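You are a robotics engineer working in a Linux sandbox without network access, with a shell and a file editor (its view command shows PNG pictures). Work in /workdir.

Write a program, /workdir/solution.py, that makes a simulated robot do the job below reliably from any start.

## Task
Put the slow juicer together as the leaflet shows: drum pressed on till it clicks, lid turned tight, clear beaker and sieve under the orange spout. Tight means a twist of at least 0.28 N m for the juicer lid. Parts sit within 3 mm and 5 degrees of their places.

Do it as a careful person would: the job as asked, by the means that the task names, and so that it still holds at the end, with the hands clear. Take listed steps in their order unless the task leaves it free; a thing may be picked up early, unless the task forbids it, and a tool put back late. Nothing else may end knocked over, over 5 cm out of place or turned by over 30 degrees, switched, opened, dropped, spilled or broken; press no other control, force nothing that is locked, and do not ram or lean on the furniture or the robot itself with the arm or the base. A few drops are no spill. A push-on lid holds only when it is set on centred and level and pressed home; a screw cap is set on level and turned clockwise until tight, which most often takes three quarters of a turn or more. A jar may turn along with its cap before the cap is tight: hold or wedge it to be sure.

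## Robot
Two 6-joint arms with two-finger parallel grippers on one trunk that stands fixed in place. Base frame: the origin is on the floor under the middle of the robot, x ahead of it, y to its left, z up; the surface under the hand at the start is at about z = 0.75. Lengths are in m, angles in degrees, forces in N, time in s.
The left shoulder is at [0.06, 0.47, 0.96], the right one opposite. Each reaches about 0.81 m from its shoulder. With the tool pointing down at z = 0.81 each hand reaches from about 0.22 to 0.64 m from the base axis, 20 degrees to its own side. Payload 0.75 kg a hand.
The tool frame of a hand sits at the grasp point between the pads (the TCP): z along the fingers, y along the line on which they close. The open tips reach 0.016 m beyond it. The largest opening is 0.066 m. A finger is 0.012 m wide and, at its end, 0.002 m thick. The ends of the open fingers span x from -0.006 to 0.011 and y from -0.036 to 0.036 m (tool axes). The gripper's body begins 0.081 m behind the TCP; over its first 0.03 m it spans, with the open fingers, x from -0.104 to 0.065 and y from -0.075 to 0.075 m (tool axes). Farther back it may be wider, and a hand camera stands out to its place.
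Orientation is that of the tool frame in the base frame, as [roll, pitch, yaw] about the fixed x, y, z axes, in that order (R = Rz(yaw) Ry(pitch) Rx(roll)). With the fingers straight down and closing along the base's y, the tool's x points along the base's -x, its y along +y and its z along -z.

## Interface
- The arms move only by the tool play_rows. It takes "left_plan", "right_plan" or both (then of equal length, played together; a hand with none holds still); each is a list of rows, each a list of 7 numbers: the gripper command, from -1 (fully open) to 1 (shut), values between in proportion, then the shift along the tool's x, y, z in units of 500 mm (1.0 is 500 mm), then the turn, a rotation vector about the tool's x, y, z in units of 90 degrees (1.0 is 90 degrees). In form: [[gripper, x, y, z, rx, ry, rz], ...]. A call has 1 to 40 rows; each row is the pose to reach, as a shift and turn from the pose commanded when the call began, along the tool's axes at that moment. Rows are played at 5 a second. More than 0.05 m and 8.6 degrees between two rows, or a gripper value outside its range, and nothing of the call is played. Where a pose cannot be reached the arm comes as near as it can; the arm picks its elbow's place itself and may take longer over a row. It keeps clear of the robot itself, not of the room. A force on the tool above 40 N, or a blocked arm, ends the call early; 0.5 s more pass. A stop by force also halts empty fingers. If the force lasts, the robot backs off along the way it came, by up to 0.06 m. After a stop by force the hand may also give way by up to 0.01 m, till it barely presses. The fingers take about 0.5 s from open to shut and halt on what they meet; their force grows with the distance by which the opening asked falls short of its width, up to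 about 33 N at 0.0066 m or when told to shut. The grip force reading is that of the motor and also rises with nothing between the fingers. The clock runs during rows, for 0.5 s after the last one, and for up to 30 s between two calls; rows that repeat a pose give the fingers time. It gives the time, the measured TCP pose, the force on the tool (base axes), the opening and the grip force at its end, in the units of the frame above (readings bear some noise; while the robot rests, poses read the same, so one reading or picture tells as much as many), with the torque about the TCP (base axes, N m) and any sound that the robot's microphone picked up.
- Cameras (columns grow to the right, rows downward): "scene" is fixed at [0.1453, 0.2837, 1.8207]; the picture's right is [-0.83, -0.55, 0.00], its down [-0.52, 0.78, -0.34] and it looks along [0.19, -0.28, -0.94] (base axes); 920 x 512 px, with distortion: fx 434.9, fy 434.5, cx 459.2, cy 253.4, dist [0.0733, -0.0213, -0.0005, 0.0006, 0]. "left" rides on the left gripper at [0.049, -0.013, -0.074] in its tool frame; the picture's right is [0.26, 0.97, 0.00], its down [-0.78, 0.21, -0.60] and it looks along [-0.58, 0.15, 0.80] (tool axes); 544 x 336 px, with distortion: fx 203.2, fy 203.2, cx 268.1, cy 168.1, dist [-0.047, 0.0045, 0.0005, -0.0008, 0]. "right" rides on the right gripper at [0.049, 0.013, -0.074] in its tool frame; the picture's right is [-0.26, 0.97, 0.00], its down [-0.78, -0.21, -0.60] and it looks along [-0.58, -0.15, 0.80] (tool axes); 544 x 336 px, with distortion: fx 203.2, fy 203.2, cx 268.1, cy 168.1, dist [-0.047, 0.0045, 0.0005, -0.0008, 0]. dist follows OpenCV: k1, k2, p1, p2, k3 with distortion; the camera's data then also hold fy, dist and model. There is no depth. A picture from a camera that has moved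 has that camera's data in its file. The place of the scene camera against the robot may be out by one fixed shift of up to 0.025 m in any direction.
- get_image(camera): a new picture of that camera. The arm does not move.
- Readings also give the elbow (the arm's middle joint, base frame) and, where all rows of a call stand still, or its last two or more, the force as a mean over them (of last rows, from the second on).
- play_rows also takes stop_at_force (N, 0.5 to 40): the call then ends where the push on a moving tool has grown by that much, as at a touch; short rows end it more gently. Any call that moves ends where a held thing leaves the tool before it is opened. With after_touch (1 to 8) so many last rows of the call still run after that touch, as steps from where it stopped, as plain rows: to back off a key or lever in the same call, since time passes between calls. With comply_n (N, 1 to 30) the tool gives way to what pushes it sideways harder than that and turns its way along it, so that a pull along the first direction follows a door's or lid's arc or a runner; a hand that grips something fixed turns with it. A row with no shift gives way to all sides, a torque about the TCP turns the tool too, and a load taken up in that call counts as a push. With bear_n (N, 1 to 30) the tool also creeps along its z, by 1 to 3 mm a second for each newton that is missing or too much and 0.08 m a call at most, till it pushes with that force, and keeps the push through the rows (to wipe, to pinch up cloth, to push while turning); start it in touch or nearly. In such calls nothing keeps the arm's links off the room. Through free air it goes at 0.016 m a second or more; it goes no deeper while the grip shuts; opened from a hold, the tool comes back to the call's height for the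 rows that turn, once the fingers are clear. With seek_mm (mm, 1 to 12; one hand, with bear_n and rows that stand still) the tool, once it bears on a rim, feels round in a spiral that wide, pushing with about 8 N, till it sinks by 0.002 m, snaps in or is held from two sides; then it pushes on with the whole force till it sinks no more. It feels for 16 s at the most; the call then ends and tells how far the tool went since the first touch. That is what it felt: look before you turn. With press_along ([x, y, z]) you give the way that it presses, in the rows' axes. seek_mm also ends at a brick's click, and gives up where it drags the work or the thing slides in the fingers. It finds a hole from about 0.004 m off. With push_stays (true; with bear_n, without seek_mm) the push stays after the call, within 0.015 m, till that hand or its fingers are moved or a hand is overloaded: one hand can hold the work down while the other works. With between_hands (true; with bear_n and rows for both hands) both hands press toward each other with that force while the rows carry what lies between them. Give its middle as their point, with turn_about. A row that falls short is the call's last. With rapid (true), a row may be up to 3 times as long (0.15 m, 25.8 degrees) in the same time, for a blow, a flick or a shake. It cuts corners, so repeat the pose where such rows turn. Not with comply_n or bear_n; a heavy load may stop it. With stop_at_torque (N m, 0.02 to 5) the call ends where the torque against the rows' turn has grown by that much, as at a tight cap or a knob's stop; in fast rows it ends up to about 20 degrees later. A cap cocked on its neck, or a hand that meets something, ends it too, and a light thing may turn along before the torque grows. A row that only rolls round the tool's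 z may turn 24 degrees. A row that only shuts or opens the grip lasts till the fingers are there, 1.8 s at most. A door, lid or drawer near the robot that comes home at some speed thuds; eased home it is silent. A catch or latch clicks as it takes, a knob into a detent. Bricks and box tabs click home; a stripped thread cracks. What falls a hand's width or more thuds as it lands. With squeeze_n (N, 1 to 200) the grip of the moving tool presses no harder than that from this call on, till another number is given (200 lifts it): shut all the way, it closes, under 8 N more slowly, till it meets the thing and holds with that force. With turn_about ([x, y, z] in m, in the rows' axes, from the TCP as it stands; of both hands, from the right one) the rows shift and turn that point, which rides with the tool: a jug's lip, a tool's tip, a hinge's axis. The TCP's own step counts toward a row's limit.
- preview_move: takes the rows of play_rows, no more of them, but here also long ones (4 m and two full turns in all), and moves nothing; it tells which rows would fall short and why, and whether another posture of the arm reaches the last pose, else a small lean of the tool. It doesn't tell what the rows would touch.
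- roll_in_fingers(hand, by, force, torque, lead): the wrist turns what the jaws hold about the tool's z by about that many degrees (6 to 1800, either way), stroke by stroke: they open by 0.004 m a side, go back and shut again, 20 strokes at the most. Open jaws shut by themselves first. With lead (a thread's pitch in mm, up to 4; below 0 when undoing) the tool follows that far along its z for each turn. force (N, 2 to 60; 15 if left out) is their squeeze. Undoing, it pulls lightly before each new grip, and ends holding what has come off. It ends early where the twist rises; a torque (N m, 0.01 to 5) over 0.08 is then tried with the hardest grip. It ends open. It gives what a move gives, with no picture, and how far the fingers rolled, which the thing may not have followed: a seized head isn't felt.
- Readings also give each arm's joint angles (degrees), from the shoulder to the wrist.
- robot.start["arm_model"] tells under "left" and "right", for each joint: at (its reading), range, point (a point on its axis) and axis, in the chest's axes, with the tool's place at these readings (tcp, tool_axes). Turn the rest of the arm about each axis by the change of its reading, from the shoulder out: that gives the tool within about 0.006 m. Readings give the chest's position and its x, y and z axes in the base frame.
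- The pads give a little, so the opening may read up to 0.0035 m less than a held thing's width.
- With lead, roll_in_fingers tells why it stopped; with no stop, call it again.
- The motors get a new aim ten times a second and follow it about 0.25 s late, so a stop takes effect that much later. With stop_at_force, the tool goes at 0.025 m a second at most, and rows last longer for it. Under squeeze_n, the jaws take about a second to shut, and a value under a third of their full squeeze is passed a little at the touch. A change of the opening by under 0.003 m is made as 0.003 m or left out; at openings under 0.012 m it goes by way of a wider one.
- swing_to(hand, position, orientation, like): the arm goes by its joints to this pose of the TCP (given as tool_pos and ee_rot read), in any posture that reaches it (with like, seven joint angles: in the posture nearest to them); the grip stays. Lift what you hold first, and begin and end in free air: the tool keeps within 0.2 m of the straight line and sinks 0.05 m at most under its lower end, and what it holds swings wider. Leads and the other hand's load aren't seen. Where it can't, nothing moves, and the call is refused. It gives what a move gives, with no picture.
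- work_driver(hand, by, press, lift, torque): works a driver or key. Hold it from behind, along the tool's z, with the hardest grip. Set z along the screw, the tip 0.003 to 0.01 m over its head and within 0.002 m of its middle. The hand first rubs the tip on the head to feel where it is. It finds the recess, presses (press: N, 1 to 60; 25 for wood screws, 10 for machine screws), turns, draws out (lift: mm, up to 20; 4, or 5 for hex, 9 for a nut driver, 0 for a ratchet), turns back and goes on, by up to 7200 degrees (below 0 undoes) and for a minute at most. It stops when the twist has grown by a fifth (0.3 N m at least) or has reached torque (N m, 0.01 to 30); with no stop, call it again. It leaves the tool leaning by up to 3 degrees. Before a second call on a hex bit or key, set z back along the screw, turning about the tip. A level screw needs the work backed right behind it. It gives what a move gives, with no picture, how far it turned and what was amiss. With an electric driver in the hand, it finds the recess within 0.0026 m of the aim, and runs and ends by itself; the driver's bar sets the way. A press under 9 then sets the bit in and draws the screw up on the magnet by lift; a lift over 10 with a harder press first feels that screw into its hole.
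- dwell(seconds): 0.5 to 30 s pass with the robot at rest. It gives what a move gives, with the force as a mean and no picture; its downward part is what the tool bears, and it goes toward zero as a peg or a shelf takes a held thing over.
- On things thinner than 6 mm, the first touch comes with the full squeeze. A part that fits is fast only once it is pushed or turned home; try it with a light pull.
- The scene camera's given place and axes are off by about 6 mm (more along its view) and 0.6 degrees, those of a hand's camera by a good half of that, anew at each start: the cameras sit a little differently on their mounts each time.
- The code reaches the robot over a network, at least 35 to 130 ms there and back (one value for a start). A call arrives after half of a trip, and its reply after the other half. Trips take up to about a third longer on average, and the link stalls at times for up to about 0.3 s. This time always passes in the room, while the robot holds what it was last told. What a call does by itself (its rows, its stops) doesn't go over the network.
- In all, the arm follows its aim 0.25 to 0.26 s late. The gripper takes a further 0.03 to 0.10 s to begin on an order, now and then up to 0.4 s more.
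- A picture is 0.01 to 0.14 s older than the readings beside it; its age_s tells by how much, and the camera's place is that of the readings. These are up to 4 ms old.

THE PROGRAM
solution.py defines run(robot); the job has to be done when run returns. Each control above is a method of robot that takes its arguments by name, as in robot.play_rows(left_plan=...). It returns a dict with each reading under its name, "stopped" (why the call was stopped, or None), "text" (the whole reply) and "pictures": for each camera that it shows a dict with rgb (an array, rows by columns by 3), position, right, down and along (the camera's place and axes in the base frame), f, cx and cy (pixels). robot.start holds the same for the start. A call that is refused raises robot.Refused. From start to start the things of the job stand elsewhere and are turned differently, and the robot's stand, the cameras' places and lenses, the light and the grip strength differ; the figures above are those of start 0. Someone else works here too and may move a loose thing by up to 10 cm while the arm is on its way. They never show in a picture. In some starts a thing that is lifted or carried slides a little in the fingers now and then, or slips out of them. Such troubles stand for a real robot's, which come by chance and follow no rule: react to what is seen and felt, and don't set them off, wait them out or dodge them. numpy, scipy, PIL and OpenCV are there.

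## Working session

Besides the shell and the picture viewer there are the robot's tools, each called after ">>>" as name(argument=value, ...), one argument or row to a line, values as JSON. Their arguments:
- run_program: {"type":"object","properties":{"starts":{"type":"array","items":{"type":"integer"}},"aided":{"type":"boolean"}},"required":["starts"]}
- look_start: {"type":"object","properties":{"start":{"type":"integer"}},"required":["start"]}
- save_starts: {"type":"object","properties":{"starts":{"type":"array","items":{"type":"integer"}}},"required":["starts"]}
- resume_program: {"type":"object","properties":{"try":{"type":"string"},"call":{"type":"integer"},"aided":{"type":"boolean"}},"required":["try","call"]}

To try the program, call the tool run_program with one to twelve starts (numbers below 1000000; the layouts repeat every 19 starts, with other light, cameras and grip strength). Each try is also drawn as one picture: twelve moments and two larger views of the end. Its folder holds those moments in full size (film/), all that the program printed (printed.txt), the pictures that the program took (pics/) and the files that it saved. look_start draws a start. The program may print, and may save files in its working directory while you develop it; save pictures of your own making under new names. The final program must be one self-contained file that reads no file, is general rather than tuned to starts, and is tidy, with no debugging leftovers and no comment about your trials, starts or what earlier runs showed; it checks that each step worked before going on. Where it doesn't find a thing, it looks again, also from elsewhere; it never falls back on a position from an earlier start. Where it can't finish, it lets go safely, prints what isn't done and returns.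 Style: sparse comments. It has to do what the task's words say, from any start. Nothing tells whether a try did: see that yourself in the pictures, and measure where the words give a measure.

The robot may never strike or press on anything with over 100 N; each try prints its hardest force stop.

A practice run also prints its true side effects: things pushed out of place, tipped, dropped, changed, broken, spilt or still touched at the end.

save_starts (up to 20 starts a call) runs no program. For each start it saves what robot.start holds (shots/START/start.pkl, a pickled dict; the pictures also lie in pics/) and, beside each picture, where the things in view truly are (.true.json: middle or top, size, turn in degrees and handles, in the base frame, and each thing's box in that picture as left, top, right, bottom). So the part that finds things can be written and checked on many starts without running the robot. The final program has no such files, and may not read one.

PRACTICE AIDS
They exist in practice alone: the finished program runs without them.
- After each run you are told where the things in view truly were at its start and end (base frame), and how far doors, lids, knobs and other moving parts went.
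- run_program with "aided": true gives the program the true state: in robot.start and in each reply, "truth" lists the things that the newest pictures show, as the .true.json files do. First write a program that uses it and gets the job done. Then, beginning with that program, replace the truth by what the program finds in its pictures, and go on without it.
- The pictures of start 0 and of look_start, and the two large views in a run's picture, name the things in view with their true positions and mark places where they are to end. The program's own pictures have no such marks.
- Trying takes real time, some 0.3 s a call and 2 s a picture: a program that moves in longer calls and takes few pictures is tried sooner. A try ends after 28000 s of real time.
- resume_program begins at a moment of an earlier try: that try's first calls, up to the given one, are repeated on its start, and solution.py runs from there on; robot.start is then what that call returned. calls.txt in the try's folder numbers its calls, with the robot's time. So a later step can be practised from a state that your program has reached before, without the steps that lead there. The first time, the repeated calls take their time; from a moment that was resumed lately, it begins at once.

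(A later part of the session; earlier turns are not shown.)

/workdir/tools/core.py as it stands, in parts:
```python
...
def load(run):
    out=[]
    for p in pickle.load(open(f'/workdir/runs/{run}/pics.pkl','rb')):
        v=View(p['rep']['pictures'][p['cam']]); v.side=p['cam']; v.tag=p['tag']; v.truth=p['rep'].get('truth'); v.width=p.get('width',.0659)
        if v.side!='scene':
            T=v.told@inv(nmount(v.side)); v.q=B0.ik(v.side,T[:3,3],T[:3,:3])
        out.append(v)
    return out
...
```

View /workdir/view/m.png

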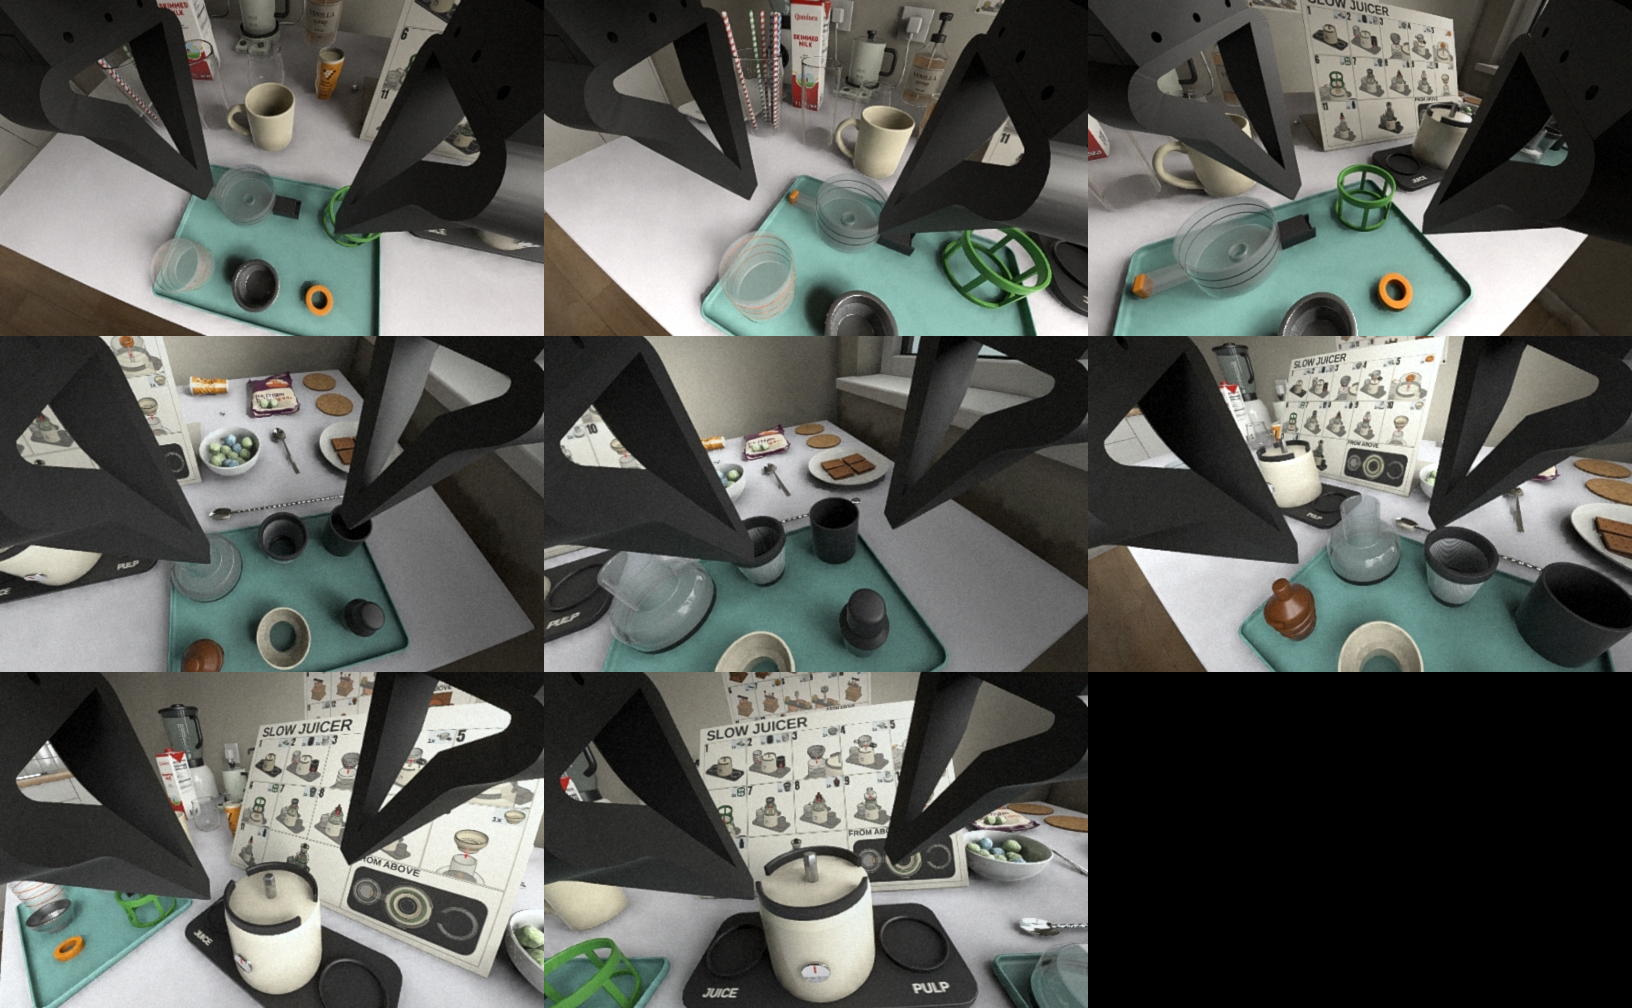

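```bash
cd /workdir && python3 - <<'E'
import glob,json,numpy as np
# tall clutter near the trays / table extents
for s in range(19):
    f=sorted(glob.glob(f'shots/{s}/pics/*scene.true.json'))[0]; T=json.load(open(f)); T=T if isinstance(T,list) else T['things']
    D={t['name']:t for t in T}; out=[]
    b=D.get('slow juicer base')
    trays=[D[n] for n in ('left juicer tray','right juicer tray') if n in D]
    print(s,b and b['centre'][:2],[t['centre'][:2]+[t['yaw']] for t in trays],len(T))
print([t['name'] for t in T])
E
head -30 runs/008_start10/calls.txt | cut -c1-200; cat runs/005_start11/printed.txt | cut -c1-250 | tail -30
```

```text
0 [0.55, 0.055] [[0.433, 0.392, -90.0], [0.429, -0.291, -91.0]] 15
1 [0.6, 0.055] [[0.495, 0.36, -90.0], [0.475, -0.275, -91.0]] 14
2 [0.55, 0.005] [[0.433, 0.327, -92.0], [0.434, -0.318, -93.0]] 14
3 [0.5, 0.005] [[0.385, -0.307, -88.0]] 16
4 [0.5, 0.005] [[0.395, -0.3, -90.0]] 16
5 [0.55, 0.005] [[0.445, 0.31, -90.0], [0.44, -0.305, -90.0]] 16
6 [0.6, -0.045] [[0.481, 0.272, -92.0], [0.484, -0.354, -87.0]] 14
7 [0.547, -0.097] [[0.432, 0.235, -94.0], [0.436, -0.406, -91.0]] 16
8 [0.45, 0.005] [[0.336, 0.327, -88.0], [0.345, -0.3, -90.0]] 16
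9 [0.606, -0.046] [[0.477, -0.359, -90.0]] 16
10 [0.61, -0.047] [[0.485, 0.269, -87.0], [0.488, -0.356, -91.0]] 15
11 [0.602, 0.056] [[0.481, 0.37, -92.0], [0.482, -0.254, -87.0]] 14
12 [0.5, 0.055] [[0.39, 0.371, -92.0], [0.381, -0.254, -92.0]] 16
13 [0.55, 0.055] [[0.445, 0.36, -90.0], [0.437, -0.26, -87.0]] 16
14 [0.5, 0.055] [[0.383, 0.393, -88.0], [0.382, -0.259, -87.0]] 16
15 [0.55, 0.005] [[0.437, -0.315, -92.0]] 16
16 [0.464, -0.046] [[0.331, 0.261, -92.0], [0.332, -0.392, -89.0]] 16
17 [0.5, 0.055] [[0.379, 0.368, -92.0], [0.395, -0.25, -90.0]] 16
18 [0.5, 0.055] [[0.375, 0.385, -91.0], [0.386, -0.266, -91.0]] 16
['slow juicer base', 'green wiper cage', 'clear juice beaker', 'froth sieve', 'orange seal', 'cone strainer', 'black pulp beaker', 'brown auger', 'cream feed cone', 'black pusher', 'juicing drum', 'juicer lid', 'right juicer tray', 'juicer leaflet', 'left juicer tray', 'bar spoon']
1 3.6 s play_rows
2 6.1 s play_rows
3 6.2 s get_image
4 9.1 s play_rows
5 10.1 s play_rows
6 11.2 s play_rows
7 11.3 s get_image
8 13.2 s play_rows
9 14.2 s play_rows
10 15.2 s play_rows
11 15.4 s get_image
12 18.2 s play_rows
13 19.3 s play_rows
14 20.3 s play_rows
15 20.4 s get_image
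16 23.5 s play_rows
17 26.2 s play_rows
18 27.2 s play_rows
19 28.2 s play_rows
20 28.4 s get_image
21 30.2 s play_rows
22 31.3 s play_rows
23 32.3 s play_rows
24 32.5 s get_image
25 35.3 s play_rows
26 36.4 s play_rows
27 37.4 s play_rows
28 37.5 s get_image
29 40.0 s play_rows
30 41.1 s play_rows
 right t 1.8 cmd [ 0.3  -0.35  1.05] err [1.1 5.3 0.8] rot [ 0.4  0.4 -0.1] F [5.3, 2.9, 3.2] T [-0.05, 0.02, -0.1] w 0.066 0.0 stop None []
 left t 4.0 cmd [0.562 0.086 0.94 ] err [-5.7  1.4 -2.7] rot [0.4 0.8 0. ] F [-6.4, 4.3, 0.9] T [0.03, 0.0, 0.02] w 0.066 0.2 stop None []
settled [-0.2 -0.8  0.5] left t 7.4 cmd [0.6073 0.0588 0.9054] err [-5.5 -3.6  0.1] rot [ 0.1  0.6 -0.3] F [-8.6, 4.6, 0.3] T [0.05, 0.07, 0.01] w 0.066 0.0 stop None []
settled [ 0.1 -2.1  0.4] left t 11.7 cmd [0.6    0.0582 0.862 ] err [ 2.1 -4.3  8.4] rot [-0.5 -0.5 -0.3] F [2.9, -2.6, 5.6] T [0.24, 0.03, 0.11] w 0.066 0.0 stop None []
 left t 13.9 cmd [0.6    0.0582 0.862 ] err [-2.7 -7.6  5.2] rot [-0.1 -0.3 -0.8] F [-3.0, 0.9, 1.9] T [-0.01, -0.32, -0.1] w 0.0119 33.2 stop None []
 left t 16.2 cmd [0.56   0.0582 0.862 ] err [13.2  3.4  4.8] rot [-0.5 -1.5 -0.1] F [18.7, -11.4, -0.5] T [0.41, -0.35, 0.06] w 0.0119 33.3 stop None []
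([0.58, 0.067, 0.813], -89.0, 0)
 left t 18.6 cmd [0.52   0.0582 0.862 ] err [22.5 12.8  5.2] rot [-0.2 -1.6  0.9] F [17.3, -9.5, 0.1] T [0.19, -0.47, -0.11] w 0.0119 32.9 stop None []
([0.551, 0.076, 0.813], -86.0, 0)
 left t 20.8 cmd [0.48   0.0582 0.862 ] err [26.7 19.8  5.6] rot [-0.2 -1.4  2.1] F [14.0, -4.2, -0.1] T [0.25, -0.39, 0.0] w 0.0119 33.0 stop None []
([0.518, 0.082, 0.813], -82.0, 0)
 left t 23.0 cmd [0.44   0.0582 0.862 ] err [34.6 20.7 10.8] rot [-0.6 -1.7  2.8] F [17.5, -4.6, 0.7] T [0.13, -0.45, 0.0] w 0.0125 32.8 stop None []
([0.491, 0.083, 0.818], -80.0, 6)
 left t 25.0 cmd [0.44   0.0582 0.892 ] err [ 17.2  20.1 -16.4] rot [1.7 0.8 2.3] F [12.4, -5.4, -10.7] T [0.11, -0.26, 0.0] w 0.0125 32.8 stop None []
([0.477, 0.082, 0.821], -80.0, 9)
 left t 27.0 cmd [0.44   0.0582 0.862 ] err [25.7 21.7  8.2] rot [ 0.1 -0.8  3.1] F [9.2, 2.8, 3.5] T [0.17, -0.06, 0.18] w 0.0116 33.2 stop None []
 left t 28.8 cmd [0.44   0.0582 0.862 ] err [23.3 20.5  8.7] rot [-0.1 -0.5  3.3] F [2.4, 8.4, 6.7] T [-0.04, 0.2, -0.12] w 0.0644 0.0 stop None []
 left t 29.9 cmd [0.44   0.0582 0.942 ] err [ -2.4   0.6 -11.3] rot [ 1.   1.  -0.2] F [-0.6, -0.3, -2.7] T [-0.06, -0.04, -0.01] w 0.066 0.2 stop None []
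 left t 32.3 cmd [0.3  0.35 1.05] err [ 1.4 -0.4  0.8] rot [-0.5 -0.3  0.1] F [3.6, -2.7, 1.1] T [0.03, -0.06, 0.06] w 0.066 0.0 stop None []
```

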